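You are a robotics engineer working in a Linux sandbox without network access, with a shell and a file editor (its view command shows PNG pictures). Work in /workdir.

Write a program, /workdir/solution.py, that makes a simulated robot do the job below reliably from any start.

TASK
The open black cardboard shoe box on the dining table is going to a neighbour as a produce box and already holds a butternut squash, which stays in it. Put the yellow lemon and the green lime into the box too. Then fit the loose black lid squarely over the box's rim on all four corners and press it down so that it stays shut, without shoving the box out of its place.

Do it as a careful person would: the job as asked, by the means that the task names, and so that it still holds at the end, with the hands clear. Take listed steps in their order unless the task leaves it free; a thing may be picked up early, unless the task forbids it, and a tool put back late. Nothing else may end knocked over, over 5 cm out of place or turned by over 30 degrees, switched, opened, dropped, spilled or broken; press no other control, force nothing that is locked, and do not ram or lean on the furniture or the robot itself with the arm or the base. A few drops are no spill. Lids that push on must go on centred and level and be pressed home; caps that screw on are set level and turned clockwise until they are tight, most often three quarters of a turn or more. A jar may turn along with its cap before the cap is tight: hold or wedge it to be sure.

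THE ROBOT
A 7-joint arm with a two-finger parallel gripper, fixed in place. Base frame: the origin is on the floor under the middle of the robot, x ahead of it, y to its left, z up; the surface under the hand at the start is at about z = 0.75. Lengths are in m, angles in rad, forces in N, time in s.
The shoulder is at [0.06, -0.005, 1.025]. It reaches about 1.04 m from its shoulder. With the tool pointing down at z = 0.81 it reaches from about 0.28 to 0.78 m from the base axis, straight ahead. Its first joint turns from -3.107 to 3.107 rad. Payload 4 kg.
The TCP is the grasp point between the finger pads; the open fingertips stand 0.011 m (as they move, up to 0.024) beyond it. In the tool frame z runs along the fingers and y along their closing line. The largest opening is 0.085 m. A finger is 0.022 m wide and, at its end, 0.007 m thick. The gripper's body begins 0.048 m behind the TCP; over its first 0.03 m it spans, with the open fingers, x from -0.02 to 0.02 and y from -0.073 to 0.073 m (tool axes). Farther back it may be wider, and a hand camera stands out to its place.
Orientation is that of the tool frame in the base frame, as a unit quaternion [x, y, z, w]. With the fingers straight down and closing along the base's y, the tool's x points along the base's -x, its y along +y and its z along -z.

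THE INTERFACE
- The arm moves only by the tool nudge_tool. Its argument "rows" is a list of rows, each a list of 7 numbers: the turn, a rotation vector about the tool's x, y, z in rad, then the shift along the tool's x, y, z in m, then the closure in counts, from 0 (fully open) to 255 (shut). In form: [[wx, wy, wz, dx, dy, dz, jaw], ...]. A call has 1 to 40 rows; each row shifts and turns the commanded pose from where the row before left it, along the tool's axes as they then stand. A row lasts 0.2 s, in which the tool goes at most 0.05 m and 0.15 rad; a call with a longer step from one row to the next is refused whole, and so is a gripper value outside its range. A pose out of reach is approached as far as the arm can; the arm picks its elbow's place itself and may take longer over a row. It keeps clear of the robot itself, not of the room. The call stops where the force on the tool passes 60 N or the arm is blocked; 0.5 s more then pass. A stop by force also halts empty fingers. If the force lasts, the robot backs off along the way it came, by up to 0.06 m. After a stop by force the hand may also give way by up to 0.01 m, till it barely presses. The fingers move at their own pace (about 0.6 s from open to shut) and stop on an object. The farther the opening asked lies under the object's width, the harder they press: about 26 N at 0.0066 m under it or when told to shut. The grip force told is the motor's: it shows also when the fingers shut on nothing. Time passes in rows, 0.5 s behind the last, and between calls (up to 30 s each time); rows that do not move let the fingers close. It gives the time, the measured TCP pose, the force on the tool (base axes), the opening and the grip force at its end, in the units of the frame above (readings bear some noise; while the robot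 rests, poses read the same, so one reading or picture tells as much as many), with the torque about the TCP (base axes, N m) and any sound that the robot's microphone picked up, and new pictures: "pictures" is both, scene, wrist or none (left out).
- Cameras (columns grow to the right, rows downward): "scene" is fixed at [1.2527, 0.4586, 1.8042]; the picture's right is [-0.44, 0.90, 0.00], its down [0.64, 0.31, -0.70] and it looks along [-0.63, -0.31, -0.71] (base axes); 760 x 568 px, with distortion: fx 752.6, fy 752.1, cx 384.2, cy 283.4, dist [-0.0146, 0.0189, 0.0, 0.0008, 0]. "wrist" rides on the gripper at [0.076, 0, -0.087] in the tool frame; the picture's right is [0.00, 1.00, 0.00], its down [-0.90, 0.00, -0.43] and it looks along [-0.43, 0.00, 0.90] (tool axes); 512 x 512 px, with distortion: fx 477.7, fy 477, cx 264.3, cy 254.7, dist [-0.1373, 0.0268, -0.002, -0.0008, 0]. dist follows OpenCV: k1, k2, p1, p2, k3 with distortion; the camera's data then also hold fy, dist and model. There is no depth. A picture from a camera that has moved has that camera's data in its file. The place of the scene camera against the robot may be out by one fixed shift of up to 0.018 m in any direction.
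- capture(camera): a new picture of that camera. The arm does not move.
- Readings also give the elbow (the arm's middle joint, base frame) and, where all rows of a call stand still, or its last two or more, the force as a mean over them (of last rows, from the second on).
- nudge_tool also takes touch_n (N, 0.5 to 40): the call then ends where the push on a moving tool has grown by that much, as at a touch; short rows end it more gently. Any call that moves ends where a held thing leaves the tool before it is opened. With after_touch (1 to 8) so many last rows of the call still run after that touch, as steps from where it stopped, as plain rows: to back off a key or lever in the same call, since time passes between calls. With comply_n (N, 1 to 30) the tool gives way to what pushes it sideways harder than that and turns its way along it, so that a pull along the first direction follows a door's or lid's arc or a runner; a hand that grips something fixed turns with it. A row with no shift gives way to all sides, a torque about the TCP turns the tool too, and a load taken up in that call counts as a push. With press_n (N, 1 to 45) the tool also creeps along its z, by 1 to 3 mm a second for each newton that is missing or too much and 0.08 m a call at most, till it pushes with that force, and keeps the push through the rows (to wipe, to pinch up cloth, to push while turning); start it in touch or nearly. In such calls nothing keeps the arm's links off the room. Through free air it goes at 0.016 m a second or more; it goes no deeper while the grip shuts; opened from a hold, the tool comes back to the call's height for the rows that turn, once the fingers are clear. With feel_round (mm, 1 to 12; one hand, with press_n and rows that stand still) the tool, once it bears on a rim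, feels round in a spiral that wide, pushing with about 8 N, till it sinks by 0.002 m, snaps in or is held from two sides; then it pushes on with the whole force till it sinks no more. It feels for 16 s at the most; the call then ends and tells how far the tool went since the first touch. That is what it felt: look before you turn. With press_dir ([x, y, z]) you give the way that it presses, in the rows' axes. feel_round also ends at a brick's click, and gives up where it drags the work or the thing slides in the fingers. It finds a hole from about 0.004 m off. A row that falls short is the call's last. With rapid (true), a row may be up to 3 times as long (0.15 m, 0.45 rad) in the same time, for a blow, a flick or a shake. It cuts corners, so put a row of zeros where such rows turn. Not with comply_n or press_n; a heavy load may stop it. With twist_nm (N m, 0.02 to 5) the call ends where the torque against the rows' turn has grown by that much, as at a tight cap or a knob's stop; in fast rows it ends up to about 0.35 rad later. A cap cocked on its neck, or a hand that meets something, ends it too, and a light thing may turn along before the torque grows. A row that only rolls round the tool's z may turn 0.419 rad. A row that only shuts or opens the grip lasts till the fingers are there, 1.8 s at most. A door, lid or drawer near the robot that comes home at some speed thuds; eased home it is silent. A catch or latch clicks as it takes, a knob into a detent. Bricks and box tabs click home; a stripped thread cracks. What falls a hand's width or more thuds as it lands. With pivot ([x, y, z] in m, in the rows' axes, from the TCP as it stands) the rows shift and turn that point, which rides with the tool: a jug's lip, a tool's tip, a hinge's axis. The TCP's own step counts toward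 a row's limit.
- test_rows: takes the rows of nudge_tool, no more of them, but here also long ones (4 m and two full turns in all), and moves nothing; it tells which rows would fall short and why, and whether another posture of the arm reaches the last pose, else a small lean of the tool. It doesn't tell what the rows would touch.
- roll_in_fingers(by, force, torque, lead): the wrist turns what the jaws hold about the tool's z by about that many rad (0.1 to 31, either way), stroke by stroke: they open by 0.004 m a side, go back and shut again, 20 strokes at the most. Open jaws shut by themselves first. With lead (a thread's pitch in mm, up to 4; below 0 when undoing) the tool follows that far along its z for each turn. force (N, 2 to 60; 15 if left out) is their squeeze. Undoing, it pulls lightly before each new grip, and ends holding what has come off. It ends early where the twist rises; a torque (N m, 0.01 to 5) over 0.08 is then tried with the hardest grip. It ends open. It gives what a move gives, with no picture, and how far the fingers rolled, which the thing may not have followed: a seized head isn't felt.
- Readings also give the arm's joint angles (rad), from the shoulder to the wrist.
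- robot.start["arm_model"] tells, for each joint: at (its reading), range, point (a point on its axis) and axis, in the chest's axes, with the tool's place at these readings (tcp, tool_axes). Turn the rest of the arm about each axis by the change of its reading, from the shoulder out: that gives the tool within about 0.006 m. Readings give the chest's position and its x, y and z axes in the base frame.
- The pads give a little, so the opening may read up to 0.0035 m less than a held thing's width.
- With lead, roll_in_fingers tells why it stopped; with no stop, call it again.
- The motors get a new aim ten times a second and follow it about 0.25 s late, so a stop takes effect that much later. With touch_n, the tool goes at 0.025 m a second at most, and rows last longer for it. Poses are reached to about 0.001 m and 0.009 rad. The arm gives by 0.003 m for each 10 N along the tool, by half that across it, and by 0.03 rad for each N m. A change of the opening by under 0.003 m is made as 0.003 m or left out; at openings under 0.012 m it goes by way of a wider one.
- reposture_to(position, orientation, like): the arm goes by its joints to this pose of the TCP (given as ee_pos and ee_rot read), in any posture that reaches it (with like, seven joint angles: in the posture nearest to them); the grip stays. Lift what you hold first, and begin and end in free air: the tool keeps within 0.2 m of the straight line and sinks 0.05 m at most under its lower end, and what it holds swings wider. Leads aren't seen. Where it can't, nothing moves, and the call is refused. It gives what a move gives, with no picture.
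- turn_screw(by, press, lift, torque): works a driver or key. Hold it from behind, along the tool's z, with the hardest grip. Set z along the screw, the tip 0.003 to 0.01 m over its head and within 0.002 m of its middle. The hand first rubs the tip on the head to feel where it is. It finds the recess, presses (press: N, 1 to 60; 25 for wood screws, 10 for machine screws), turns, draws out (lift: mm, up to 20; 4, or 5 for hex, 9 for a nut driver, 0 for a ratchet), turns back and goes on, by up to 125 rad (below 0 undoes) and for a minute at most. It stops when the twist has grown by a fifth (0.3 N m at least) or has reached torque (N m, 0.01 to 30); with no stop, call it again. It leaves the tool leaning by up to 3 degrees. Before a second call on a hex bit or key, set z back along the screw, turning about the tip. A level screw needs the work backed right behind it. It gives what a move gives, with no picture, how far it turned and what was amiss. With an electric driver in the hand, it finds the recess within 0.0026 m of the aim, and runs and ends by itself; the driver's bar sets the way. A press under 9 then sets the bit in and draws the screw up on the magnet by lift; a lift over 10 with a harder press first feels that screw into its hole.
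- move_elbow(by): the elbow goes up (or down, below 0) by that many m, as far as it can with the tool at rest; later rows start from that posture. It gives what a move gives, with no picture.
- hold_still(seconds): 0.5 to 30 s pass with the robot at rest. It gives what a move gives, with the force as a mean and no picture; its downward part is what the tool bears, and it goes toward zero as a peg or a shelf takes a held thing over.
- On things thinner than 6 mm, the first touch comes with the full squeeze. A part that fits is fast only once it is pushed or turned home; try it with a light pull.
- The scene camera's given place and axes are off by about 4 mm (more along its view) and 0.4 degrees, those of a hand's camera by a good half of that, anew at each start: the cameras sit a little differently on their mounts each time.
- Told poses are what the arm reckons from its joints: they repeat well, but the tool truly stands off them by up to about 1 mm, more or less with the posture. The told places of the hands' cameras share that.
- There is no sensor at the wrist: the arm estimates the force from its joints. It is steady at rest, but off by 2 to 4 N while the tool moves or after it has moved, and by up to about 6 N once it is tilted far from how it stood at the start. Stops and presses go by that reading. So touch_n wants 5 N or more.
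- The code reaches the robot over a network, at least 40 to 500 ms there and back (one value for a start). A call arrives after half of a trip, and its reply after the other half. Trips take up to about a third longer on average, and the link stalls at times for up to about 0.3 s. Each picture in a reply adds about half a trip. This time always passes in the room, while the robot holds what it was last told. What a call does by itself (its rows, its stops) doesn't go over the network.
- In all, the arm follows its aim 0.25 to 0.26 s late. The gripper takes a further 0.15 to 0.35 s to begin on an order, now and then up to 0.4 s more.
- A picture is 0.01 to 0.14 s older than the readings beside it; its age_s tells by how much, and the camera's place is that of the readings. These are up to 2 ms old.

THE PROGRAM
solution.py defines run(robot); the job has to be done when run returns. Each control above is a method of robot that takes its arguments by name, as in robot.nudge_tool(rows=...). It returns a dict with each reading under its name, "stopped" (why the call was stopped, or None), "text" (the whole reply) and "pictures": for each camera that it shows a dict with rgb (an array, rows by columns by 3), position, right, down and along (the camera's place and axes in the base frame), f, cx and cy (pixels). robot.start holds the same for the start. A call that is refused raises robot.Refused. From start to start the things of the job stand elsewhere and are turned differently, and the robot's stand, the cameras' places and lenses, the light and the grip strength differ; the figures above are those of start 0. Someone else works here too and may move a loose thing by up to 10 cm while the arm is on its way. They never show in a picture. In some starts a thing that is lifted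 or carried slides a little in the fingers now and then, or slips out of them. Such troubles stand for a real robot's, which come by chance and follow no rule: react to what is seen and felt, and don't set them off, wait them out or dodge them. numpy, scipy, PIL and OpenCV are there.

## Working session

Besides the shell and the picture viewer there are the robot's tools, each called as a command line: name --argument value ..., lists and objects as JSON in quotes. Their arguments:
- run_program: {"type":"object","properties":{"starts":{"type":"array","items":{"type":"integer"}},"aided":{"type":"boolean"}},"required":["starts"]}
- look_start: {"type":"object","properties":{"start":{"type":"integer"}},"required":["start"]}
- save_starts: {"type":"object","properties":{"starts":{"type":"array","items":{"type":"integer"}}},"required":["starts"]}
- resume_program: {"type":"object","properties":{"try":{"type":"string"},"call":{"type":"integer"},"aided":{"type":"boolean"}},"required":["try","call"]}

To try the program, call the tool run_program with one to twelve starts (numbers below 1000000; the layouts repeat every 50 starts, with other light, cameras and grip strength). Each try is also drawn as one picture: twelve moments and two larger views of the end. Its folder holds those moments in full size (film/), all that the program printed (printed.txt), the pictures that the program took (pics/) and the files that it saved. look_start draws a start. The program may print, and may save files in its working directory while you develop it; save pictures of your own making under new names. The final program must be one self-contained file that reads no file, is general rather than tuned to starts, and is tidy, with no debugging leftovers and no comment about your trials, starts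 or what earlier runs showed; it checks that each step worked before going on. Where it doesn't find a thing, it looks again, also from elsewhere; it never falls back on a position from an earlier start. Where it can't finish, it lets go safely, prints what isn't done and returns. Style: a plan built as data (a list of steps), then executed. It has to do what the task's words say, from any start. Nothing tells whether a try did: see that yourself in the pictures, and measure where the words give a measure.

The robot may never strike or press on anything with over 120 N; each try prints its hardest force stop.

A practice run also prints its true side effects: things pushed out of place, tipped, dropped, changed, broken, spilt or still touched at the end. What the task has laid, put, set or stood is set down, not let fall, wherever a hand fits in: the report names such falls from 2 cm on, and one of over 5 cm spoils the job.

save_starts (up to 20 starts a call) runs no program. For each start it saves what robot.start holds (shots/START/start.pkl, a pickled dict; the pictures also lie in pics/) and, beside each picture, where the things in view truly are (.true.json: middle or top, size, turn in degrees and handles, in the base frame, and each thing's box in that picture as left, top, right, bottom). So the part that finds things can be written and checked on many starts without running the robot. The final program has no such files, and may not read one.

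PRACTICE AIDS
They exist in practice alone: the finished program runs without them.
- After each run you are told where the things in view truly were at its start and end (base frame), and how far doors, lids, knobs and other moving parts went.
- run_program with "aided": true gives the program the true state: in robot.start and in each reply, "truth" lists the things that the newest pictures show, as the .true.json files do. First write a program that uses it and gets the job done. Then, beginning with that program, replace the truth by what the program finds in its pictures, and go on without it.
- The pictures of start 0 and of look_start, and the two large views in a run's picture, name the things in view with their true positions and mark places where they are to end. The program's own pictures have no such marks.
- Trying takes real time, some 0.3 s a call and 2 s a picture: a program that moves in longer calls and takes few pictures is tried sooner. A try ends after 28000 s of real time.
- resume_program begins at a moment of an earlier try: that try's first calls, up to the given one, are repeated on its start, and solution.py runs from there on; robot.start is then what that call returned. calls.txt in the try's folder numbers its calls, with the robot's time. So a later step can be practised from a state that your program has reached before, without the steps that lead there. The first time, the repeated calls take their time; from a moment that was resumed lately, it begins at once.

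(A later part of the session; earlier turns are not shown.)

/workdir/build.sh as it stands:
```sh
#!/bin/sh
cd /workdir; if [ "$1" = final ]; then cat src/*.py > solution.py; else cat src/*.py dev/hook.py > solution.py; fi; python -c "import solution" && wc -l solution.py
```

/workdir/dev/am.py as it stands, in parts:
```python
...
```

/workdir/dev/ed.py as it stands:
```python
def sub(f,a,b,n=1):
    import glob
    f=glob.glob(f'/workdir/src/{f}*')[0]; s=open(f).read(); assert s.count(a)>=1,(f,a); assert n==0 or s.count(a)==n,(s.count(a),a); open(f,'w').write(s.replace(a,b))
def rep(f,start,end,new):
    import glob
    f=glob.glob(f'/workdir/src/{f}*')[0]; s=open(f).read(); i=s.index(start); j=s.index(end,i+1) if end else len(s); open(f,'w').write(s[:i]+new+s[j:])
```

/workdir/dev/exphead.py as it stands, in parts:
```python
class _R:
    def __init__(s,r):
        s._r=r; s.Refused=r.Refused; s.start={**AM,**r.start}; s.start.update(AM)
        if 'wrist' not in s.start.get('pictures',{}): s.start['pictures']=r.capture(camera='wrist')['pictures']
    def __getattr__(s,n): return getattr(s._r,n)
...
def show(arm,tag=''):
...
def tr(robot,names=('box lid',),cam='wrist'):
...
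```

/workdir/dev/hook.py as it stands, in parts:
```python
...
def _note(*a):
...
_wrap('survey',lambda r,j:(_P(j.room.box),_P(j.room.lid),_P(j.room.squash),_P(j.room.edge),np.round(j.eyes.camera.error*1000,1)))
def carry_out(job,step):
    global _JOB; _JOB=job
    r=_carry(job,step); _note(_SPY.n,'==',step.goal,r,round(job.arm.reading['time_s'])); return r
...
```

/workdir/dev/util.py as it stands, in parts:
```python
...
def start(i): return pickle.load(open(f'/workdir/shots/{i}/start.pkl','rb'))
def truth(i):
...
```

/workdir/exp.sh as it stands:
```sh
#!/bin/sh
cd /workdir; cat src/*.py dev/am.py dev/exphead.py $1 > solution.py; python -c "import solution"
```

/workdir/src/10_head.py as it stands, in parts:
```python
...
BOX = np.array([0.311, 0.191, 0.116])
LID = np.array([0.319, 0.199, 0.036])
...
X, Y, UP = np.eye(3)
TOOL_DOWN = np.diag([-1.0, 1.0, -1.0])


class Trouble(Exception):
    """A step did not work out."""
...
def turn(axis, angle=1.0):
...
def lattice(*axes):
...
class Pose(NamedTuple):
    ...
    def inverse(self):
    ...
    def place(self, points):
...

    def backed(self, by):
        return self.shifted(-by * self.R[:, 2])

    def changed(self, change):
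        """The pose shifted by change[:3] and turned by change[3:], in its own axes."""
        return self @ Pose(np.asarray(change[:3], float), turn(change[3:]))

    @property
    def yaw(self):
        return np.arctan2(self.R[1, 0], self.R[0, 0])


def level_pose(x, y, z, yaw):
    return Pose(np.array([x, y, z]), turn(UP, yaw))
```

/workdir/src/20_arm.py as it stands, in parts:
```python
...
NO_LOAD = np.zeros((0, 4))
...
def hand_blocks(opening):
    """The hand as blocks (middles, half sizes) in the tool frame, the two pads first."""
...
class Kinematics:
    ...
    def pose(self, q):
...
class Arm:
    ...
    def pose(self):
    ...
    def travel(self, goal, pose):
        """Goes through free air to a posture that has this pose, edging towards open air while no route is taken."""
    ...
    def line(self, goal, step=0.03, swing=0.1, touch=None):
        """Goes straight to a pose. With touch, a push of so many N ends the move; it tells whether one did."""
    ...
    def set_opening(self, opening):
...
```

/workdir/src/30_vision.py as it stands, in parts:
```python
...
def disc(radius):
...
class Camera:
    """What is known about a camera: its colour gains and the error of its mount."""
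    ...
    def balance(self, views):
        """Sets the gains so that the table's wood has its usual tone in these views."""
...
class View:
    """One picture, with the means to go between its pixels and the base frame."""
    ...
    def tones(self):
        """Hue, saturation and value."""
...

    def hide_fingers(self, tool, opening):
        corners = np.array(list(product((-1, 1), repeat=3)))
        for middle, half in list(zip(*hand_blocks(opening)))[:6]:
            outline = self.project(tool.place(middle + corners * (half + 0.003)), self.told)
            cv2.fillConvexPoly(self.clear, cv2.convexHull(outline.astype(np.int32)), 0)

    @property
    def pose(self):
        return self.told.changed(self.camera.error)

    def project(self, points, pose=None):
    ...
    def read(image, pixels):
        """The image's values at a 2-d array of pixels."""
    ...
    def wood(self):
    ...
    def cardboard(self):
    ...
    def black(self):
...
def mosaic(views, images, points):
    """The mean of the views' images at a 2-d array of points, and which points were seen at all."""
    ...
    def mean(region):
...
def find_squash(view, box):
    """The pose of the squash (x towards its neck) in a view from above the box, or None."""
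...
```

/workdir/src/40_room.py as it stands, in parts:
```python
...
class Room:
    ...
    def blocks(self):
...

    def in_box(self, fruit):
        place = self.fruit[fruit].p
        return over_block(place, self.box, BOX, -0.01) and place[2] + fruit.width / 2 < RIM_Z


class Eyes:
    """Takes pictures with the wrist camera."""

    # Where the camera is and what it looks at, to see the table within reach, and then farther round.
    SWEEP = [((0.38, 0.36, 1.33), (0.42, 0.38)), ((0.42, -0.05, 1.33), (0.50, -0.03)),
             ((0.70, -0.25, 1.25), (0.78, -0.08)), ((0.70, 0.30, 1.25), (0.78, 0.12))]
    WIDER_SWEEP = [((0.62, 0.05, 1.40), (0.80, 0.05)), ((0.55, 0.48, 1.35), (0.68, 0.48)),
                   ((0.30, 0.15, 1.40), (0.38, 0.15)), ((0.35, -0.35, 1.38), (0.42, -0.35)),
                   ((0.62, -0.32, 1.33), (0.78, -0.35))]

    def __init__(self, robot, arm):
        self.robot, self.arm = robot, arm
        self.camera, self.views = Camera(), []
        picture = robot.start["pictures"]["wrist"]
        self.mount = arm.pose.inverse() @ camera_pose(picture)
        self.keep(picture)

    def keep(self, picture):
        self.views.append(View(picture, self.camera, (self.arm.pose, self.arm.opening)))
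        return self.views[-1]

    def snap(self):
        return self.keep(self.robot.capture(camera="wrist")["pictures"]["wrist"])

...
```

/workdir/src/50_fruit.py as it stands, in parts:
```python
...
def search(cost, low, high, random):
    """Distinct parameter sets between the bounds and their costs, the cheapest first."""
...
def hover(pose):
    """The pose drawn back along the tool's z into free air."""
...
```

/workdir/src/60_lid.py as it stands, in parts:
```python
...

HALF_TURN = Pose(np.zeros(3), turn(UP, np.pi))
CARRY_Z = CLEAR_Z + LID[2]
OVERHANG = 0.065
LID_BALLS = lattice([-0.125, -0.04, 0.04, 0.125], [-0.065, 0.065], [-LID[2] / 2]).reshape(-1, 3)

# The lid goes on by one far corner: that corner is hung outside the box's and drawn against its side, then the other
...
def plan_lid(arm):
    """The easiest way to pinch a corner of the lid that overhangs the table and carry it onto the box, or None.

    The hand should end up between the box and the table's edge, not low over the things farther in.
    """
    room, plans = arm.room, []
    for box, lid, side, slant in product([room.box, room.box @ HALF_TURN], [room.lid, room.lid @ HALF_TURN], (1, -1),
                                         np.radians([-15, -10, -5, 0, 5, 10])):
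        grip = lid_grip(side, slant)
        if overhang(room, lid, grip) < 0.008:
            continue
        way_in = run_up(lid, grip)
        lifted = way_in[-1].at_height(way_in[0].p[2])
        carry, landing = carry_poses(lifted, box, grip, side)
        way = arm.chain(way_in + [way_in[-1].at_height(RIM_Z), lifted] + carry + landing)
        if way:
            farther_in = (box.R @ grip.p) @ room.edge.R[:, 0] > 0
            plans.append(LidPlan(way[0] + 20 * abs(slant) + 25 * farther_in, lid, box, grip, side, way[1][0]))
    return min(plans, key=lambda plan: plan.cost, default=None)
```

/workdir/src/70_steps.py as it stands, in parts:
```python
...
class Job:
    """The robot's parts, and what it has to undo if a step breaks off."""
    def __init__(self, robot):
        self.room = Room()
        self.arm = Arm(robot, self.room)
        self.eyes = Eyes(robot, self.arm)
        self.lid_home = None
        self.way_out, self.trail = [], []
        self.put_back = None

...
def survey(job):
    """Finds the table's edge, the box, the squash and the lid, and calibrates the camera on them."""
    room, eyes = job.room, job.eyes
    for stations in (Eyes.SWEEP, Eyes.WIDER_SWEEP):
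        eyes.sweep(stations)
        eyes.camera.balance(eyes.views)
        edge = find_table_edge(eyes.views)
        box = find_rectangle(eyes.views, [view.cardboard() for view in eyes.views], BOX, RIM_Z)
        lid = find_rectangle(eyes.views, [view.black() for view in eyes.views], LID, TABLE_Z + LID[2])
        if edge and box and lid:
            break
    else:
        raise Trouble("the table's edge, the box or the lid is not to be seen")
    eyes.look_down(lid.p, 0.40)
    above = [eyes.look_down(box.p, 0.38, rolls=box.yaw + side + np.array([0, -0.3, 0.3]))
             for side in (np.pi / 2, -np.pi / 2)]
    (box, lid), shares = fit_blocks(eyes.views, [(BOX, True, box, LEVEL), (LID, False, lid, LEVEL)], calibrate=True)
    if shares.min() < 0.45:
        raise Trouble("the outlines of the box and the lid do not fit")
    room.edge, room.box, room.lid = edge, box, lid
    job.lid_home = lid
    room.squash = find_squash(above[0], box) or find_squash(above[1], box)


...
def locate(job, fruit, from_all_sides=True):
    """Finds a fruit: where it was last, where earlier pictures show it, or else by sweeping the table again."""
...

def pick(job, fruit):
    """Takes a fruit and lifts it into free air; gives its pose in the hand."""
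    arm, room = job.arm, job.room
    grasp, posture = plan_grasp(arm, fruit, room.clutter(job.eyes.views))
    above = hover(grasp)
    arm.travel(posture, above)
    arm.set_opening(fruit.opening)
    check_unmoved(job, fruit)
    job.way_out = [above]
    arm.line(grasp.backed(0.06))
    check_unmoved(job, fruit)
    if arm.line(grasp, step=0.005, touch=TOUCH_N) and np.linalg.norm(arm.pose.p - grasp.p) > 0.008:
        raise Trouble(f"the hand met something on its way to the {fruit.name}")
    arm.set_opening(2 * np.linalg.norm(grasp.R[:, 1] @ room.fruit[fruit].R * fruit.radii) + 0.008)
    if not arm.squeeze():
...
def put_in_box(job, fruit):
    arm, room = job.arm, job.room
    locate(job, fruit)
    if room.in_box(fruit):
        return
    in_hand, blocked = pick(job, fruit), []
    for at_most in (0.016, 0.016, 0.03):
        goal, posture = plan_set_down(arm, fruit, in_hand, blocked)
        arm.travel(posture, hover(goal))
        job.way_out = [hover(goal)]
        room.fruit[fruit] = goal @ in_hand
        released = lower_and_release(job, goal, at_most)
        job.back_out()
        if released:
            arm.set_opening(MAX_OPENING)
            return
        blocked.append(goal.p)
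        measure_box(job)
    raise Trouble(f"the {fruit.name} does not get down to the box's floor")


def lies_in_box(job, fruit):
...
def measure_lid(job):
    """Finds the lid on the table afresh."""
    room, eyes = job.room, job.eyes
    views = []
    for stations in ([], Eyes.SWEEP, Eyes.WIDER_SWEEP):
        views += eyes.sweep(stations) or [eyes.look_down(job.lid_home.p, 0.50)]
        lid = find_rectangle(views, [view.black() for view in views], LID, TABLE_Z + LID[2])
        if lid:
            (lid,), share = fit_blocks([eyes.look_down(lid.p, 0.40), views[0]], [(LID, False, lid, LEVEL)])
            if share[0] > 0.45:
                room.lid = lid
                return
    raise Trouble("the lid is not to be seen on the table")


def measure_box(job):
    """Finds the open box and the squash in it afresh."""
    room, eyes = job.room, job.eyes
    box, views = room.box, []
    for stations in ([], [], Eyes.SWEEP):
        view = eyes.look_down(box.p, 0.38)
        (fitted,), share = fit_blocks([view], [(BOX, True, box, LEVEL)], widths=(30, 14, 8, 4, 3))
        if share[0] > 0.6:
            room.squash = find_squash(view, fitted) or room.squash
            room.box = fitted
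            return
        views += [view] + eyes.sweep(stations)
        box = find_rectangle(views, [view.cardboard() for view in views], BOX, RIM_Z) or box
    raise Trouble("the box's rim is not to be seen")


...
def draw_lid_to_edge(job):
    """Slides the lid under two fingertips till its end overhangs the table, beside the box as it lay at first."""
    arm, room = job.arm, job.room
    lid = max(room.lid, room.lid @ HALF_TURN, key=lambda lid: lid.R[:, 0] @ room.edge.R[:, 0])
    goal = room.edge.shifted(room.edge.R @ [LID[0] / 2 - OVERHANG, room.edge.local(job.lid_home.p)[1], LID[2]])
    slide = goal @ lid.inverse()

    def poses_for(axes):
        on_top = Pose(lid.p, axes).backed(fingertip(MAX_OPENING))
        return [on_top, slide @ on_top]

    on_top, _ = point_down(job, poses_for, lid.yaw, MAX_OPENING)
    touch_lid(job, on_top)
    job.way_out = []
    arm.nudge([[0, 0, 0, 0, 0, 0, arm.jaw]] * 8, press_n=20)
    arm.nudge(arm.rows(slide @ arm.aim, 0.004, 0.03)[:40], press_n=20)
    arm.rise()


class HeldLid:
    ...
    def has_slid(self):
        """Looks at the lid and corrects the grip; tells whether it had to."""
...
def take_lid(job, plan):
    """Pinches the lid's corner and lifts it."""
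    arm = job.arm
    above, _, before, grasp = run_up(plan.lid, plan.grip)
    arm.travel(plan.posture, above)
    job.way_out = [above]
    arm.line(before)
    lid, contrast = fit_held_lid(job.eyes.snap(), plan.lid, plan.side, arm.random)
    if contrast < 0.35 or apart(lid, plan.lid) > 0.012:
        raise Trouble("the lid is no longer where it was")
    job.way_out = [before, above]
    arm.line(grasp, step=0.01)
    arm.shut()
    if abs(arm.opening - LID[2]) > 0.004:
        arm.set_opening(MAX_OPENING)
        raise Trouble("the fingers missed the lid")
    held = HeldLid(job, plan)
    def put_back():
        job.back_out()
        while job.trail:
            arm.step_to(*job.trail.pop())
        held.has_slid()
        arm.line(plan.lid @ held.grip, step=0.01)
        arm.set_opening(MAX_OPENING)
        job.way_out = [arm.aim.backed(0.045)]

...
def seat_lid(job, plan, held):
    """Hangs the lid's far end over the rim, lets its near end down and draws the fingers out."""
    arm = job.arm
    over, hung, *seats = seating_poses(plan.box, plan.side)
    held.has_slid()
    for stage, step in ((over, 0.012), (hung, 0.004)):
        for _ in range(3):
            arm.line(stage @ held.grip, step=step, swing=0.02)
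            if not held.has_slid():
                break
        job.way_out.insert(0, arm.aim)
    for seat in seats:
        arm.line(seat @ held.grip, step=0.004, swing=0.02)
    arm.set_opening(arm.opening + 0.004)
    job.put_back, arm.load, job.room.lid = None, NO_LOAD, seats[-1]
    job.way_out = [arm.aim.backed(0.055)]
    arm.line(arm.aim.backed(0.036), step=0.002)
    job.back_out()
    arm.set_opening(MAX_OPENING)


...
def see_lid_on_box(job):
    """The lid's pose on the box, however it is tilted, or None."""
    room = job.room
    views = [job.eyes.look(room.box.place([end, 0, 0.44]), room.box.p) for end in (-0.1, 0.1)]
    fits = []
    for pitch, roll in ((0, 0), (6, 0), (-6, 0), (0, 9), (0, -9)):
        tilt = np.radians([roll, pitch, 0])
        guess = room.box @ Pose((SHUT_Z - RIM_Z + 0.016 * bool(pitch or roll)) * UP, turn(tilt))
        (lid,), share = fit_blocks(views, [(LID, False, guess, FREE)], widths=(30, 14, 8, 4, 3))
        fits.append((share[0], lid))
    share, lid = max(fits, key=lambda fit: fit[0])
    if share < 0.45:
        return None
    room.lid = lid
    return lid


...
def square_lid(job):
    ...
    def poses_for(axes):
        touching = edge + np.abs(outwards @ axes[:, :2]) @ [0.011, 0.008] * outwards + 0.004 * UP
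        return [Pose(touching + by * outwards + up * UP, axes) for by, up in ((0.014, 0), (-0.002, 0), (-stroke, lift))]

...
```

View /workdir/v/a.png

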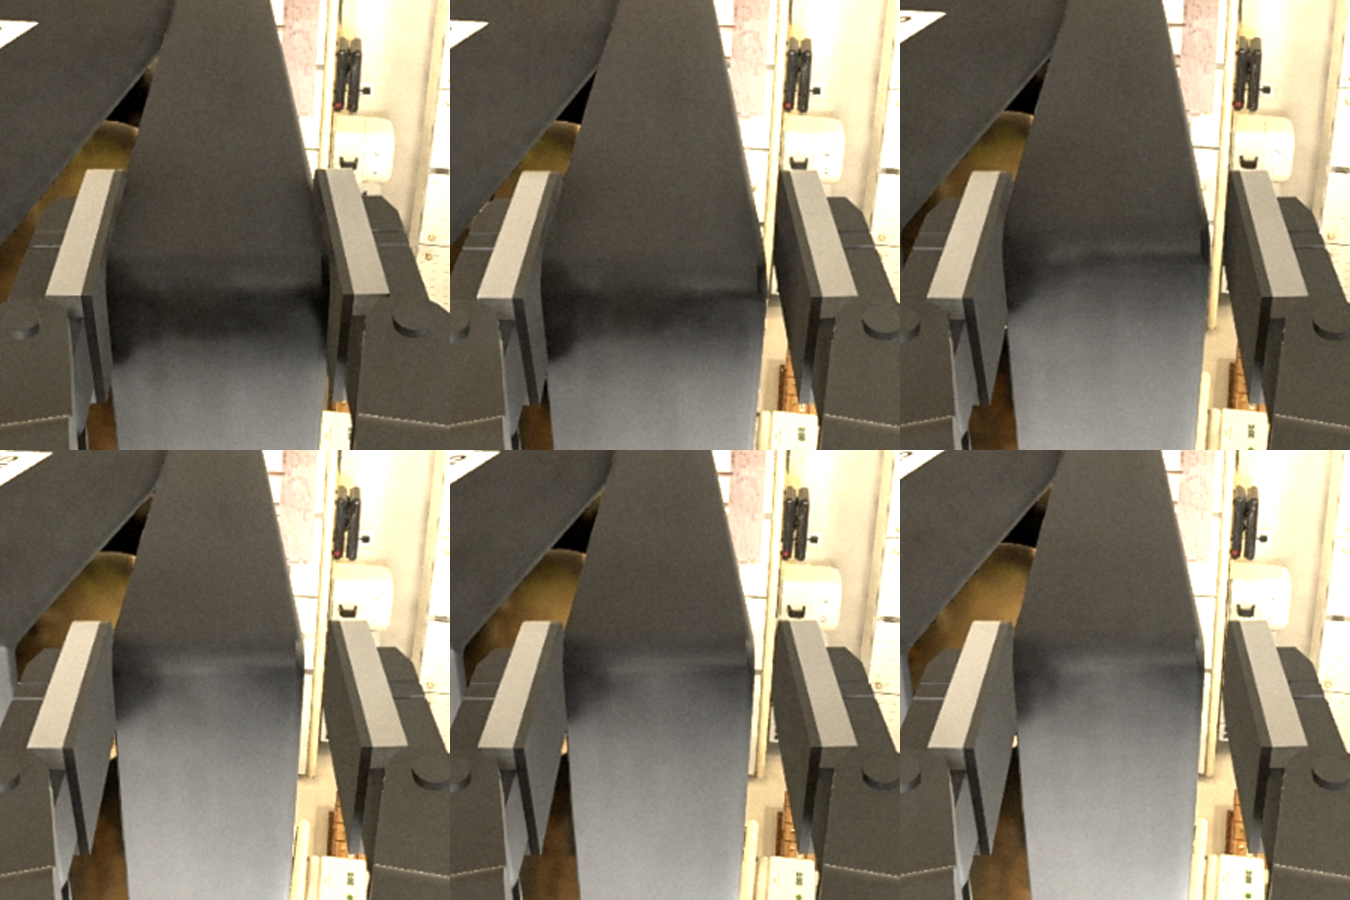

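```bash
cd /workdir; cat > /tmp/e1.py <<'E'
def run(robot):
    robot=_R(robot); job=Job(robot); arm=job.arm; arm.jaw=255.0
    N=('box lid','shoe box')
    arm.set_opening(arm.opening+0.006); show(arm); tr(robot,N)
    side=1
    arm.line(arm.aim.changed([0,0,0,side*np.radians(4),0,0]),step=0.002,swing=0.02); print(np.round(arm.pose.R[:,2],3)); show(arm); tr(robot,N)
    for i in (0.018,0.006,0.006,0.006,0.006):
        arm.line(arm.aim.backed(i), step=0.002); show(arm); tr(robot,N)
E
./exp.sh /tmp/e1.py
```

```text
(no output)
```

resume_program --try "033_start500038" --call 154 --aided true

```text
start 500038: the program ran to its end; ended at 275 s after 21 calls; force stops 0; side effects: none; picture: runs/035_start500038/film.png
truly, at the start (base frame, m): lemon middle [0.841, -0.104, 0.778], turned 14.0 degrees; shoe box middle [0.55, 0.16, 0.808], turned -90.0 degrees; lime middle [0.729, 0.171, 0.773], turned -125.0 degrees; butternut squash middle [0.585, 0.158, 0.804], turned -90.0 degrees
truly, at the end (base frame, m): shoe box middle [0.55, 0.16, 0.808], turned -90.0 degrees; napkin middle [0.57, -0.121, 0.752], its own corners [[0.68, -0.029, 0.751], [0.673, -0.028, 0.752], [0.675, -0.036, 0.753], [0.677, -0.039, 0.754]], 26% lying open; box lid middle [0.55, 0.167, 0.867], turned -90.0 degrees; dial middle [0.8, -0.2, 0.798], turned to 0.0 degrees (shut 0.0, open 355.0); kitchen timer middle [0.8, -0.2, 0.767], turned 150.0 degrees; hen shaker middle [0.75, 0.27, 0.784], turned -80.0 degrees
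truly, parts that move: dial turns from 0 (shut) to 355 (open) degrees: 0 at the start, 0 to 0 on the way, 0 at the end
 263.5 [0.4586 0.0127 0.905 ] w 0.0422 g 0.3 F [-0.6, -0.8, 4.7] T [-0.66, 0.05, -0.1] None 
   T [('box lid', [0.55, 0.165, 0.876], -90.0, 9), ('shoe box', [0.55, 0.16, 0.808], -90.0, 0)]
[-0.072  0.971 -0.228]
 265.1 [0.4587 0.0126 0.9055] w 0.0422 g 0.0 F [-1.3, -0.9, 3.8] T [-0.56, -0.03, -0.23] None 
   T [('box lid', [0.55, 0.165, 0.877], -90.0, 10), ('shoe box', [0.55, 0.16, 0.808], -90.0, 0)]
 268.0 [ 0.4599 -0.0047  0.9091] w 0.0422 g 0.5 F [-0.7, 0.0, 4.0] T [-0.59, 0.07, -0.09] None 
   T [('box lid', [0.551, 0.165, 0.877], -89.0, 10), ('shoe box', [0.55, 0.16, 0.808], -90.0, 0)]
 269.7 [ 0.4609 -0.0105  0.91  ] w 0.0422 g 0.2 F [0.9, 0.4, 3.2] T [-0.43, 0.11, 0.13] None 
   T [('box lid', [0.551, 0.165, 0.876], -89.0, 10), ('shoe box', [0.55, 0.16, 0.808], -90.0, 0)]
 271.4 [ 0.4604 -0.0165  0.9118] w 0.0422 g 0.0 F [0.6, -0.3, 4.5] T [-0.48, 0.1, 0.03] None 
   T [('box lid', [0.55, 0.167, 0.867], -90.0, 6), ('shoe box', [0.55, 0.16, 0.808], -90.0, 0)]
 273.1 [ 0.4608 -0.022   0.9135] w 0.0422 g 0.0 F [0.7, 0.2, 3.9] T [-0.5, 0.22, 0.08] None 
   T [('box lid', [0.55, 0.167, 0.867], -90.0, 6), ('shoe box', [0.55, 0.16, 0.808], -90.0, 0)]
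 274.7 [ 0.4615 -0.0276  0.9143] w 0.0422 g 0.1 F [-0.7, -2.0, 4.0] T [-0.38, 0.19, -0.13] None 
   T [('box lid', [0.55, 0.167, 0.867], -90.0, 6), ('shoe box', [0.55, 0.16, 0.808], -90.0, 0)]
```

```bash
cd /workdir; sed -i 's/np.radians(4)/np.radians(-2)/; s/; show(arm); tr(robot,N)$/; tr(robot,N)/' /tmp/e1.py; ./exp.sh /tmp/e1.py; for s in 101 2006 5012; do grep -n capture runs/033_start$s/calls.txt | awk -F'[: ]' '$2>135 && $2<150{printf "%s ",$2}'; sed -n '143,153p' runs/033_start$s/calls.txt | awk '{printf "%s:%s ",$1,$4}'; echo; done
```

```text
138 141 144 143:nudge_tool 144:capture 145:test_rows 146:nudge_tool 147:test_rows 148:nudge_tool 149:test_rows 150:nudge_tool 151:nudge_tool 152:test_rows 153:nudge_tool 
136 139 142 143:test_rows 144:nudge_tool 145:test_rows 146:nudge_tool 147:test_rows 148:nudge_tool 149:nudge_tool 150:test_rows 151:nudge_tool 152:test_rows 153:nudge_tool 
137 140 143 143:capture 144:test_rows 145:nudge_tool 146:test_rows 147:nudge_tool 148:test_rows 149:nudge_tool 150:nudge_tool 151:test_rows 152:nudge_tool 153:test_rows 
```

resume_program --try "033_start500038" --call 154 --aided true

```text
start 500038: the program ran to its end; ended at 274 s after 21 calls; force stops 0; side effects: none; picture: runs/036_start500038/film.png
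truly, at the start (base frame, m): lemon middle [0.841, -0.104, 0.778], turned 14.0 degrees; shoe box middle [0.55, 0.16, 0.808], turned -90.0 degrees; lime middle [0.729, 0.171, 0.773], turned -125.0 degrees; butternut squash middle [0.585, 0.158, 0.804], turned -90.0 degrees
truly, at the end (base frame, m): shoe box middle [0.55, 0.155, 0.808], turned -89.0 degrees; box lid middle [0.549, 0.16, 0.867], turned -89.0 degrees; napkin middle [0.57, -0.121, 0.752], its own corners [[0.68, -0.029, 0.751], [0.673, -0.028, 0.752], [0.675, -0.036, 0.753], [0.677, -0.039, 0.754]], 26% lying open; dial middle [0.8, -0.2, 0.798], turned to 0.0 degrees (shut 0.0, open 355.0); kitchen timer middle [0.8, -0.2, 0.767], turned 150.0 degrees; hen shaker middle [0.75, 0.27, 0.784], turned -80.0 degrees
truly, parts that move: dial turns from 0 (shut) to 355 (open) degrees: 0 at the start, 0 to 0 on the way, 0 at the end
   T [('box lid', [0.55, 0.165, 0.876], -90.0, 9), ('shoe box', [0.55, 0.16, 0.808], -90.0, 0)]
[-0.075  0.988 -0.133]
   T [('box lid', [0.55, 0.166, 0.876], -90.0, 9), ('shoe box', [0.55, 0.16, 0.808], -90.0, 0)]
   T [('box lid', [0.551, 0.165, 0.876], -89.0, 9), ('shoe box', [0.55, 0.16, 0.808], -90.0, 0)]
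   T [('box lid', [0.551, 0.165, 0.876], -89.0, 9), ('shoe box', [0.55, 0.16, 0.808], -90.0, 0)]
   T [('box lid', [0.55, 0.162, 0.877], -89.0, 10), ('shoe box', [0.55, 0.158, 0.808], -90.0, 0)]
   T [('box lid', [0.549, 0.16, 0.867], -89.0, 6), ('shoe box', [0.55, 0.155, 0.808], -89.0, 0)]
   T [('box lid', [0.549, 0.16, 0.867], -89.0, 6), ('shoe box', [0.55, 0.155, 0.808], -89.0, 0)]
```

```bash
cd /workdir; cat > /tmp/e1.py <<'E'
def run(robot):
    robot=_R(robot); job=Job(robot); arm=job.arm; arm.jaw=255.0
    N=('box lid','shoe box'); tr(robot,N)
    arm.set_opening(arm.opening+0.006)
    side=1
    arm.line(arm.aim.changed([0,0,-0.008,side*np.radians(5),0,0]),step=0.002,swing=0.02)
    arm.line(arm.aim.backed(0.028), step=0.002); tr(robot,N)
E
./exp.sh /tmp/e1.py
```

```text
(no output)
```

resume_program --try "033_start101" --call 150 --aided true

```text
start 101: the program ran to its end; ended at 272 s after 8 calls; force stops 0; side effects: none; picture: runs/037_start101/film.png
truly, at the start (base frame, m): lemon middle [0.703, -0.193, 0.778], turned -80.0 degrees; shoe box middle [0.5, 0.06, 0.808], turned -90.0 degrees; lime middle [0.794, -0.095, 0.773], turned -145.0 degrees; butternut squash middle [0.535, 0.058, 0.804], turned -90.0 degrees; napkin middle [0.52, -0.221, 0.752], its own corners [[0.63, -0.129, 0.751], [0.623, -0.128, 0.752], [0.625, -0.136, 0.753], [0.627, -0.139, 0.754]], 26% lying open; hen shaker middle [0.7, 0.17, 0.784], turned -80.0 degrees
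truly, at the end (base frame, m): shoe box middle [0.5, 0.06, 0.808], turned -90.0 degrees; box lid middle [0.5, 0.066, 0.867], turned -90.0 degrees; napkin middle [0.52, -0.221, 0.752], its own corners [[0.63, -0.129, 0.751], [0.623, -0.128, 0.752], [0.625, -0.136, 0.753], [0.627, -0.139, 0.754]], 26% lying open; dial middle [0.75, -0.3, 0.798], turned to 0.0 degrees (shut 0.0, open 355.0); kitchen timer middle [0.75, -0.3, 0.767], turned 150.0 degrees; hen shaker middle [0.7, 0.17, 0.784], turned -80.0 degrees
truly, parts that move: dial turns from 0 (shut) to 355 (open) degrees: 0 at the start, 0 to 0 on the way, 0 at the end
   T [('box lid', [0.5, 0.064, 0.88], -90.0, 9), ('shoe box', [0.5, 0.06, 0.808], -90.0, 0)]
   T [('box lid', [0.5, 0.066, 0.867], -90.0, 6), ('shoe box', [0.5, 0.06, 0.808], -90.0, 0)]
```

resume_program --try "033_start2006" --call 148 --aided true

```text
start 2006: the program ran to its end; ended at 258 s after 8 calls; force stops 0; side effects: none; picture: runs/038_start2006/film.png
truly, at the start (base frame, m): lemon middle [0.81, -0.103, 0.778], turned -115.0 degrees; shoe box middle [0.55, 0.06, 0.808], turned -90.0 degrees; lime middle [0.751, 0.077, 0.773], turned 90.0 degrees; box lid middle [0.45, 0.39, 0.768], turned -180.0 degrees; butternut squash middle [0.585, 0.059, 0.804], turned -90.0 degrees
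truly, at the end (base frame, m): lemon middle [0.51, 0.015, 0.782], turned 10.0 degrees; shoe box middle [0.551, 0.06, 0.808], turned -90.0 degrees; box lid middle [0.551, 0.067, 0.867], turned -90.0 degrees; napkin middle [0.57, -0.221, 0.752], its own corners [[0.68, -0.129, 0.751], [0.673, -0.128, 0.752], [0.675, -0.135, 0.753], [0.677, -0.139, 0.754]], 26% lying open; dial middle [0.8, -0.3, 0.798], turned to 0.0 degrees (shut 0.0, open 355.0); kitchen timer middle [0.8, -0.3, 0.767], turned 150.0 degrees; hen shaker middle [0.75, 0.17, 0.784], turned -80.0 degrees
truly, parts that move: dial turns from 0 (shut) to 355 (open) degrees: 0 at the start, 0 to 0 on the way, 0 at the end
   T [('box lid', [0.552, 0.065, 0.882], -89.0, 9), ('shoe box', [0.55, 0.06, 0.808], -90.0, 0)]
   T [('box lid', [0.551, 0.067, 0.867], -90.0, 6), ('shoe box', [0.551, 0.06, 0.808], -90.0, 0)]
```

resume_program --try "033_start5012" --call 149 --aided true

```text
start 5012: the program ran to its end; ended at 296 s after 8 calls; force stops 0; side effects: none; picture: runs/039_start5012/film.png
truly, at the start (base frame, m): lemon middle [0.737, -0.021, 0.778], turned -110.0 degrees; shoe box middle [0.55, 0.06, 0.808], turned -90.0 degrees; lime middle [0.843, -0.134, 0.773], turned 61.0 degrees; butternut squash middle [0.585, 0.058, 0.804], turned -90.0 degrees; box lid middle [0.45, 0.39, 0.768], turned 180.0 degrees; bud vase middle [0.7, 0.32, 0.825], turned 180.0 degrees; hen shaker middle [0.75, 0.17, 0.784], turned -80.0 degrees; hen shaker middle [0.78, 0.23, 0.784], turned -120.0 degrees
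truly, at the end (base frame, m): shoe box middle [0.55, 0.06, 0.808], turned -90.0 degrees; box lid middle [0.551, 0.067, 0.867], turned -90.0 degrees; napkin middle [0.57, -0.221, 0.752], its own corners [[0.68, -0.129, 0.751], [0.673, -0.128, 0.752], [0.675, -0.136, 0.753], [0.677, -0.139, 0.754]], 26% lying open; butternut squash middle [0.586, 0.058, 0.804], turned -90.0 degrees; dial middle [0.8, -0.3, 0.798], turned to 0.0 degrees (shut 0.0, open 355.0); kitchen timer middle [0.8, -0.3, 0.767], turned 150.0 degrees; hen shaker middle [0.75, 0.17, 0.784], turned -80.0 degrees
truly, parts that move: dial turns from 0 (shut) to 355 (open) degrees: 0 at the start, 0 to 0 on the way, 0 at the end
   T [('box lid', [0.551, 0.065, 0.881], -89.0, 9), ('shoe box', [0.55, 0.06, 0.808], -90.0, 0)]
   T [('box lid', [0.551, 0.067, 0.867], -90.0, 6), ('shoe box', [0.55, 0.06, 0.808], -90.0, 0)]
```

```bash
cd /workdir; cat > /tmp/p.py <<'E'
import sys; sys.path.insert(0,'dev')
from ed import *
sub('70','''    arm.set_opening(arm.opening + 0.004)
    job.put_back, arm.load, job.room.lid = None, NO_LOAD, seats[-1]
    job.way_out = [arm.aim.backed(0.055)]
    arm.line(arm.aim.backed(0.036), step=0.002)
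''','''    arm.set_opening(arm.opening + 0.006)
    job.put_back, arm.load, job.room.lid = None, NO_LOAD, seats[-1]
    job.way_out = [arm.aim.backed(0.055)]
    arm.line(arm.aim.changed([0, 0, -0.008, plan.side * SLIP_OFF, 0, 0]), step=0.002, swing=0.02)
    job.way_out = [arm.aim.backed(0.047)]
    arm.line(arm.aim.backed(0.028), step=0.002)
''')
sub('60','OVERHANG = 0.065\n','OVERHANG = 0.065\nSLIP_OFF = np.radians(5)  # The lower finger leaves the lid tipped down by this much, or its tip would hook the skirt.\n')
sub('70','@ [0.011, 0.008] * outwards','@ [0.011, 0.012] * outwards')
E
python /tmp/p.py; python - <<'E'
import sys,glob,re,json,os; sys.path.insert(0,'dev')
import numpy as np
from util import truth
for r in sorted(glob.glob('runs/02[67]_*')+glob.glob('runs/033_*')):
    s=int(r.split('start')[1]); t=truth(s%50)
    if not os.path.exists(r+'/notes.txt'): continue
    N=open(r+'/notes.txt').read(); o=[]
    for f in ('lemon','lime'):
        m=re.search(r"look_closely \('%s', '\[([^\]]*)\]"%f,N)
        if m and f in t: o.append(round(1000*float(np.linalg.norm(np.array(m.group(1).split(),float)[:2]-t[f]['centre'][:2]))))
    m=re.search(r"plan_lid .*?'\[([^\]]*)\].*?'\[([^\]]*)\]",N)
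    if m:
        b=np.array(t['shoe box']['centre'][:2])
        o+= [round(1000*float(np.linalg.norm(np.array(m.group(1).split(),float)[:2]-b-[-.1,.33]))),round(1000*float(np.linalg.norm(np.array(m.group(2).split(),float)[:2]-b)))]
    print(s,o,end=' | ')
E
```

```text
19 [5, 4, 1, 1] | 23 [3, 1] | 34 [4, 2, 2, 0] | 50 [3, 0, 2, 2] | 51 [4, 2] | 53 [2, 1, 1, 1] | 54 [5, 4, 2, 3] | 55 [2, 2, 1, 2] | 56 [5, 2, 1, 2] | 58 [5, 2, 2, 2] | 59 [4, 1, 1, 2] | 7 [4, 2, 2, 2] | 23 [3, 1, 1, 1] | 51 [4, 2, 1, 1] | 58 [5, 1, 2, 2] | 61 [3, 1, 3, 1] | 62 [4, 2, 2, 2] | 63 [3, 0, 2, 1] | 66 [3, 1, 2, 2] | 67 [3, 1, 2, 2] | 68 [3, 2, 4, 2] | 71 [4, 3, 0, 1] | 72 [3, 1, 1, 1] | 75 [3, 2, 1, 1] | 1002 [2, 3, 2, 2] | 10027 [3, 2, 1, 2] | 101 [5, 2, 1, 1] | 117 [2, 2, 1, 1] | 123433 [5, 1, 1, 1] | 184 [5, 3, 2, 2] | 2006 [4, 3, 4, 2] | 223 [1, 1, 1, 1] | 349 [3, 0, 1, 0] | 500038 [2, 3, 1, 1] | 5012 [4, 2, 2, 2] | 999944 [5, 3, 2, 2] | 
```

```bash
cd /workdir; cat > /tmp/p.py <<'E'
import sys; sys.path.insert(0,'dev')
from ed import *
sub('10','TOOL_DOWN = np.diag([-1.0, 1.0, -1.0])\n','TOOL_DOWN = np.diag([-1.0, 1.0, -1.0])\nCUBE = np.array(list(product((-1, 1), repeat=3)))\n')
sub('10','''def level_pose(x, y, z, yaw):
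    return Pose(np.array([x, y, z]), turn(UP, yaw))
''','''def level_pose(x, y, z, yaw):
    return Pose(np.array([x, y, z]), turn(UP, yaw))


def both_ways(pose):
    """The two poses that a rectangle's outline stands for."""
    return pose, pose @ level_pose(0.0, 0.0, 0.0, np.pi)


def pointing(pose, way):
    """The one of them whose x runs more along this way."""
    return max(both_ways(pose), key=lambda option: option.R[:, 0] @ way)
''')
sub('60','HALF_TURN = Pose(np.zeros(3), turn(UP, np.pi))\n','')
sub('60','''    for box, lid, side, slant in product([room.box, room.box @ HALF_TURN], [room.lid, room.lid @ HALF_TURN], (1, -1),
                                         np.radians([-15, -10, -5, 0, 5, 10])):
''','''    for box, lid, side, slant in product(both_ways(room.box), both_ways(room.lid), (1, -1), SLANTS):
''')
sub('60','OVERHANG = 0.065\n','OVERHANG = 0.065\nSLANTS = np.radians([-15, -10, -5, 0, 5, 10])\n')
sub('70','lid = max(room.lid, room.lid @ HALF_TURN, key=lambda lid: lid.R[:, 0] @ room.edge.R[:, 0])','lid = pointing(room.lid, room.edge.R[:, 0])')
rep('30','    def hide_fingers(','    @property\n    def pose','''    def hide_fingers(self, tool, opening):
        for middle, half in list(zip(*hand_blocks(opening)))[:6]:
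            self.clear[self.silhouette(tool.place(middle + CUBE * (half + 0.003)), self.told)] = 0

    def silhouette(self, corners, pose=None):
        """The pixels that a convex body with these corners covers."""
        hull = cv2.convexHull(self.project(corners, pose).astype(np.int32))
        return cv2.fillConvexPoly(np.zeros_like(self.clear), hull, 1) > 0

''')
sub('40','''    def in_box(self, fruit):''','''    def move_box(self, pose):
        """Takes note of the box's new pose; what lies in it has moved along."""
        pose = pointing(pose, self.box.R[:, 0])
        move = pose @ self.box.inverse()
        self.fruit = {fruit: move @ lying if self.in_box(fruit) else lying for fruit, lying in self.fruit.items()}
        self.box, self.squash = pose, move @ self.squash

    def in_box(self, fruit):''')
sub('40','"""Takes pictures with the wrist camera."""','"""Takes the pictures."""')
sub('40','''        self.keep(picture)

''','''        self.keep(picture)
        self.scene_camera = Camera()
        self.scene_camera.balance([View(robot.start["pictures"]["scene"], self.scene_camera)])

    def overview(self):
        return View(self.robot.capture(camera="scene")["pictures"]["scene"], self.scene_camera)

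''')
open('src/40_room.py','a').write('''

class Watch:
    """Notices from the scene camera that the box or the lid has been moved: brown then shows where it was black."""

    def __init__(self, eyes, room, watched):
        self.eyes, view = eyes, eyes.overview()
        self.covered = view.black()
        for pose, size in room.blocks():
            around = view.silhouette(pose.place(CUBE * (size / 2 + 0.02) - size[2] / 2 * UP))
            self.covered &= around if size is watched else ~around

    def moved(self):
        view = self.eyes.overview()
        bared = ndimage.binary_opening(self.covered & (view.wood() | view.cardboard()), disc(1))
        return bared.sum() > max(0.02 * self.covered.sum(), 100)
''')
sub('70','        self.lid_home = None\n','        self.lid_home = self.box_watch = self.lid_watch = None\n')
sub('70','''    job.lid_home = lid
''','''    job.lid_home, job.box_watch = lid, Watch(eyes, room, BOX)
''')
sub('70','''    arm, room = job.arm, job.room
    locate(job, fruit)
''','''    arm, room = job.arm, job.room
    if job.box_watch.moved():
        measure_box(job)
    locate(job, fruit)
''')
sub('70','''        arm.travel(posture, hover(goal))
        job.way_out = [hover(goal)]
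''','''        arm.travel(posture, hover(goal))
        check_box_unmoved(job)
        job.way_out = [hover(goal)]
''')
sub('70','''        blocked.append(goal.p)
        measure_box(job)
''','''        blocked.append(goal.p)
''')
sub('70','''def pick(job, fruit):''','''def check_box_unmoved(job):
    if job.box_watch.moved():
        raise Trouble("the box is no longer where it was")


def pick(job, fruit):''')
sub('70','''                room.lid = lid
                return
''','''                room.lid = lid
                job.lid_watch = Watch(eyes, room, LID)
                return
''')
sub('70','''            room.squash = find_squash(view, fitted) or room.squash
            room.box = fitted
''','''            room.move_box(fitted)
            room.squash = find_squash(view, fitted) or room.squash
            job.box_watch = Watch(eyes, room, BOX)
''')
sub('70','''    arm.travel(plan.posture, above)
    job.way_out = [above]
''','''    arm.travel(plan.posture, above)
    if job.lid_watch.moved():
        raise Trouble("the lid is no longer where it was")
    job.way_out = [above]
''')
sub('70','''    held.has_slid()
    for stage''','''    check_box_unmoved(job)
    held.has_slid()
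    for stage''')
sub('70','''    measure_box(job)
    for _ in range(3):
        measure_lid(job)
''','''    for _ in range(3):
        measure_lid(job)
        measure_box(job)
''')
sub('70','''    if share < 0.45:
        return None
''','''    top = lid.place(lattice(*(np.linspace(-0.4, 0.4, 9) * s for s in LID[:2]), [0.0])[:, :, 0])
    brown, seen = mosaic(views, [view.tones()[1] > 0.4 for view in views], top)
    if share < 0.45 or brown[seen].mean() > 0.5:
        return None
''')
E
python /tmp/p.py
python - <<'E'
s=open('/workdir/dev/hook.py').read()
s=s.replace("def carry_out(job,step):","""_moved=Watch.moved
def _m(self):
    keep=self.eyes.overview; v=keep(); self.eyes.overview=lambda:v; r=_moved(self); del self.eyes.overview
    _note(_SPY.n,'watch',r,int(ndimage.binary_opening(self.covered & (v.wood() | v.cardboard()), disc(1)).sum()),int(self.covered.sum())); return r
Watch.moved=_m
def carry_out(job,step):""")
open('/workdir/dev/hook.py','w').write(s)
s=open('/workdir/dev/exphead.py').read()
s=s.replace("""        if 'wrist' not in s.start.get('pictures',{}): s.start['pictures']=r.capture(camera='wrist')['pictures']""","""        s.start['pictures']={**r.capture(camera='wrist')['pictures'],**r.capture(camera='scene')['pictures']}""")
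open('/workdir/dev/exphead.py','w').write(s)
E
./build.sh; grep -n HALF_TURN src/*
```

```text
1850 solution.py
```

run_program --starts '[103,108,111,134,216,320,425,529,636,741,845,947]'

```text
start 103: the program ran to its end; ended at 367 s after 222 calls; force stops 0; side effects: none; picture: runs/040_start103/film.png
truly, at the start (base frame, m): lemon middle [0.855, -0.11, 0.778], turned 114.0 degrees; shoe box middle [0.55, 0.11, 0.808], turned -90.0 degrees; lime middle [0.684, -0.017, 0.773], turned 92.0 degrees; butternut squash middle [0.585, 0.108, 0.804], turned -90.0 degrees
truly, at the end (base frame, m): shoe box middle [0.551, 0.109, 0.808], turned -90.0 degrees; box lid middle [0.551, 0.109, 0.853], turned -90.0 degrees
truly, parts that move: dial turns from 0 (shut) to 355 (open) degrees: 0 at the start, 0 to 0 on the way, 0 at the end
The lemon and the lime are in the box, and its lid is shut.

start 108: the program ran to its end; ended at 356 s after 229 calls; force stops 0; side effects: none; picture: runs/040_start108/film.png
truly, at the start (base frame, m): lemon middle [0.823, -0.177, 0.778], turned -100.0 degrees; shoe box middle [0.5, 0.06, 0.808], turned -90.0 degrees; lime middle [0.696, 0.056, 0.773], turned 112.0 degrees; butternut squash middle [0.535, 0.058, 0.804], turned -90.0 degrees
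truly, at the end (base frame, m): shoe box middle [0.501, 0.057, 0.808], turned -90.0 degrees; box lid middle [0.501, 0.057, 0.853], turned -90.0 degrees
truly, parts that move: dial turns from 0 (shut) to 355 (open) degrees: 0 at the start, 0 to 0 on the way, 0 at the end
The lemon and the lime are in the box, and its lid is shut.

start 111: the program ran to its end; ended at 338 s after 214 calls; force stops 0; side effects: none; picture: runs/040_start111/film.png
truly, at the start (base frame, m): lemon middle [0.739, 0.078, 0.778], turned 85.0 degrees; shoe box middle [0.55, 0.16, 0.808], turned -90.0 degrees; lime middle [0.815, -0.03, 0.773], turned 89.0 degrees
truly, at the end (base frame, m): shoe box middle [0.551, 0.156, 0.808], turned -90.0 degrees; box lid middle [0.551, 0.156, 0.852], turned -90.0 degrees
truly, parts that move: dial turns from 0 (shut) to 355 (open) degrees: 0 at the start, 0 to 0 on the way, 0 at the end
The lemon and the lime are in the box, and its lid is shut.

start 134: the program ran to its end; ended at 374 s after 235 calls; force stops 0; side effects: none; picture: runs/040_start134/film.png
truly, at the start (base frame, m): lemon middle [0.781, -0.281, 0.778], turned -75.0 degrees; shoe box middle [0.45, -0.09, 0.808], turned -90.0 degrees; lime middle [0.766, 0.018, 0.773], turned -83.0 degrees; butternut squash middle [0.485, -0.092, 0.804], turned -90.0 degrees; box lid middle [0.35, 0.24, 0.768], turned 180.0 degrees; bud vase middle [0.6, 0.17, 0.825], turned 180.0 degrees
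truly, at the end (base frame, m): shoe box middle [0.45, -0.095, 0.808], turned -90.0 degrees; box lid middle [0.45, -0.095, 0.853], turned -90.0 degrees
truly, parts that move: dial turns from 0 (shut) to 355 (open) degrees: 0 at the start, 0 to 0 on the way, 0 at the end
The lemon and the lime are in the box, and its lid is shut.

start 216: the program ran to its end; ended at 339 s after 214 calls; force stops 0; side effects: none; picture: runs/040_start216/film.png
truly, at the start (base frame, m): lemon middle [0.792, -0.159, 0.778], turned 119.0 degrees; shoe box middle [0.55, 0.06, 0.808], turned -90.0 degrees; lime middle [0.705, 0.059, 0.773], turned -172.0 degrees; box lid middle [0.45, 0.39, 0.768], turned 180.0 degrees; butternut squash middle [0.585, 0.058, 0.804], turned -90.0 degrees; bud vase middle [0.7, 0.32, 0.825], turned 180.0 degrees
truly, at the end (base frame, m): shoe box middle [0.551, 0.059, 0.808], turned -90.0 degrees; box lid middle [0.551, 0.059, 0.852], turned -90.0 degrees
truly, parts that move: dial turns from 0 (shut) to 355 (open) degrees: 0 at the start, 0 to 0 on the way, 0 at the end
The lemon and the lime are in the box, and its lid is shut.

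start 320: the program ran to its end; ended at 326 s after 213 calls; force stops 0; side effects: none; picture: runs/040_start320/film.png
truly, at the start (base frame, m): lemon middle [0.795, -0.192, 0.778], turned 172.0 degrees; shoe box middle [0.6, 0.06, 0.808], turned -90.0 degrees; lime middle [0.792, 0.004, 0.773], turned -147.0 degrees; box lid middle [0.5, 0.39, 0.768], turned 180.0 degrees
truly, at the end (base frame, m): shoe box middle [0.601, 0.056, 0.808], turned -90.0 degrees; box lid middle [0.601, 0.056, 0.852], turned -90.0 degrees
truly, parts that move: dial turns from 0 (shut) to 355 (open) degrees: 0 at the start, 0 to 0 on the way, 0 at the end
The lemon and the lime are in the box, and its lid is shut.

start 425: the program ran to its end; ended at 352 s after 224 calls; force stops 0; side effects: none; picture: runs/040_start425/film.png
truly, at the start (base frame, m): lemon middle [0.692, -0.13, 0.778], turned 31.0 degrees; shoe box middle [0.5, 0.11, 0.808], turned -90.0 degrees; lime middle [0.7, 0.066, 0.773], turned 67.0 degrees; napkin middle [0.52, -0.171, 0.752], its own corners [[0.63, -0.079, 0.751], [0.623, -0.078, 0.752], [0.625, -0.086, 0.753], [0.627, -0.089, 0.754]], 26% lying open; butternut squash middle [0.535, 0.108, 0.804], turned -90.0 degrees
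truly, at the end (base frame, m): shoe box middle [0.501, 0.11, 0.808], turned -90.0 degrees; box lid middle [0.501, 0.11, 0.852], turned -90.0 degrees
truly, parts that move: dial turns from 0 (shut) to 355 (open) degrees: 0 at the start, 0 to 0 on the way, 0 at the end
The lemon and the lime are in the box, and its lid is shut.

start 529: the program ran to its end; ended at 349 s after 216 calls; force stops 0; side effects: none; picture: runs/040_start529/film.png
truly, at the start (base frame, m): lemon middle [0.849, -0.067, 0.778], turned 58.0 degrees; shoe box middle [0.55, 0.11, 0.808], turned -90.0 degrees; lime middle [0.724, 0.152, 0.773], turned -174.0 degrees; napkin middle [0.57, -0.171, 0.752], its own corners [[0.68, -0.079, 0.751], [0.673, -0.078, 0.752], [0.675, -0.086, 0.753], [0.677, -0.089, 0.754]], 26% lying open
truly, at the end (base frame, m): shoe box middle [0.551, 0.11, 0.808], turned -90.0 degrees; box lid middle [0.551, 0.109, 0.853], turned -90.0 degrees
truly, parts that move: dial turns from 0 (shut) to 355 (open) degrees: 0 at the start, 0 to 0 on the way, 0 at the end
The lemon and the lime are in the box, and its lid is shut.

start 636: the program ran to its end; ended at 277 s after 158 calls; force stops 0; side effects: none; picture: runs/040_start636/film.png
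truly, at the start (base frame, m): lemon middle [0.756, -0.055, 0.778], turned -118.0 degrees; shoe box middle [0.55, 0.11, 0.808], turned -90.0 degrees; lime middle [0.746, 0.095, 0.773], turned 122.0 degrees
truly, at the end (base frame, m): lemon middle [0.498, 0.03, 0.782], turned -155.0 degrees; shoe box middle [0.55, 0.11, 0.808], turned -90.0 degrees; lime middle [0.5, 0.128, 0.777], turned -6.0 degrees; box lid middle [0.45, 0.44, 0.768], turned 180.0 degrees; napkin middle [0.57, 0.669, 0.752], its own corners [[0.657, 0.783, 0.751], [0.65, 0.783, 0.752], [0.653, 0.776, 0.753], [0.656, 0.773, 0.754]], 26% lying open
truly, parts that move: dial turns from 0 (shut) to 355 (open) degrees: 0 at the start, 0 to 0 on the way, 0 at the end
lay the lid on the box: the lid is no longer where it was
lay the lid on the box: the lid is no longer where it was
lay the lid on the box: the lid is no longer where it was
lay the lid on the box: the lid is no longer where it was
Not done: lay the lid on the box; fit the lid over all four corners; press the lid shut

start 741: the program ran to its end; ended at 371 s after 215 calls; force stops 0; side effects: none; picture: runs/040_start741/film.png
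truly, at the start (base frame, m): lemon middle [0.828, -0.042, 0.778], turned -87.0 degrees; shoe box middle [0.55, 0.11, 0.808], turned -90.0 degrees; lime middle [0.9, 0.208, 0.773], turned -119.0 degrees; butternut squash middle [0.585, 0.108, 0.804], turned -90.0 degrees; napkin middle [0.57, -0.171, 0.752], its own corners [[0.68, -0.079, 0.751], [0.673, -0.078, 0.752], [0.675, -0.086, 0.753], [0.677, -0.089, 0.754]], 26% lying open
truly, at the end (base frame, m): shoe box middle [0.551, 0.11, 0.808], turned -90.0 degrees; box lid middle [0.551, 0.11, 0.852], turned -90.0 degrees
truly, parts that move: dial turns from 0 (shut) to 355 (open) degrees: 0 at the start, 0 to 0 on the way, 0 at the end
The lemon and the lime are in the box, and its lid is shut.

start 845: the program ran to its end; ended at 378 s after 217 calls; force stops 0; side effects: none; picture: runs/040_start845/film.png
truly, at the start (base frame, m): lemon middle [0.73, -0.177, 0.778], turned 175.0 degrees; shoe box middle [0.55, 0.06, 0.808], turned -90.0 degrees; lime middle [0.707, -0.022, 0.773], turned 129.0 degrees
truly, at the end (base frame, m): shoe box middle [0.551, 0.06, 0.808], turned -90.0 degrees; box lid middle [0.551, 0.059, 0.853], turned -90.0 degrees
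truly, parts that move: dial turns from 0 (shut) to 355 (open) degrees: 0 at the start, 0 to 0 on the way, 0 at the end
The lemon and the lime are in the box, and its lid is shut.

start 947: the program ran to its end; ended at 335 s after 213 calls; force stops 0; side effects: none; picture: runs/040_start947/film.png
truly, at the start (base frame, m): lemon middle [0.81, -0.067, 0.778], turned 47.0 degrees; shoe box middle [0.55, 0.16, 0.808], turned -90.0 degrees; lime middle [0.733, 0.031, 0.773], turned -12.0 degrees; box lid middle [0.45, 0.49, 0.768], turned 180.0 degrees
truly, at the end (base frame, m): shoe box middle [0.551, 0.158, 0.808], turned -90.0 degrees; box lid middle [0.551, 0.158, 0.853], turned -90.0 degrees
truly, parts that move: dial turns from 0 (shut) to 355 (open) degrees: 0 at the start, 0 to 0 on the way, 0 at the end
The lemon and the lime are in the box, and its lid is shut.
```

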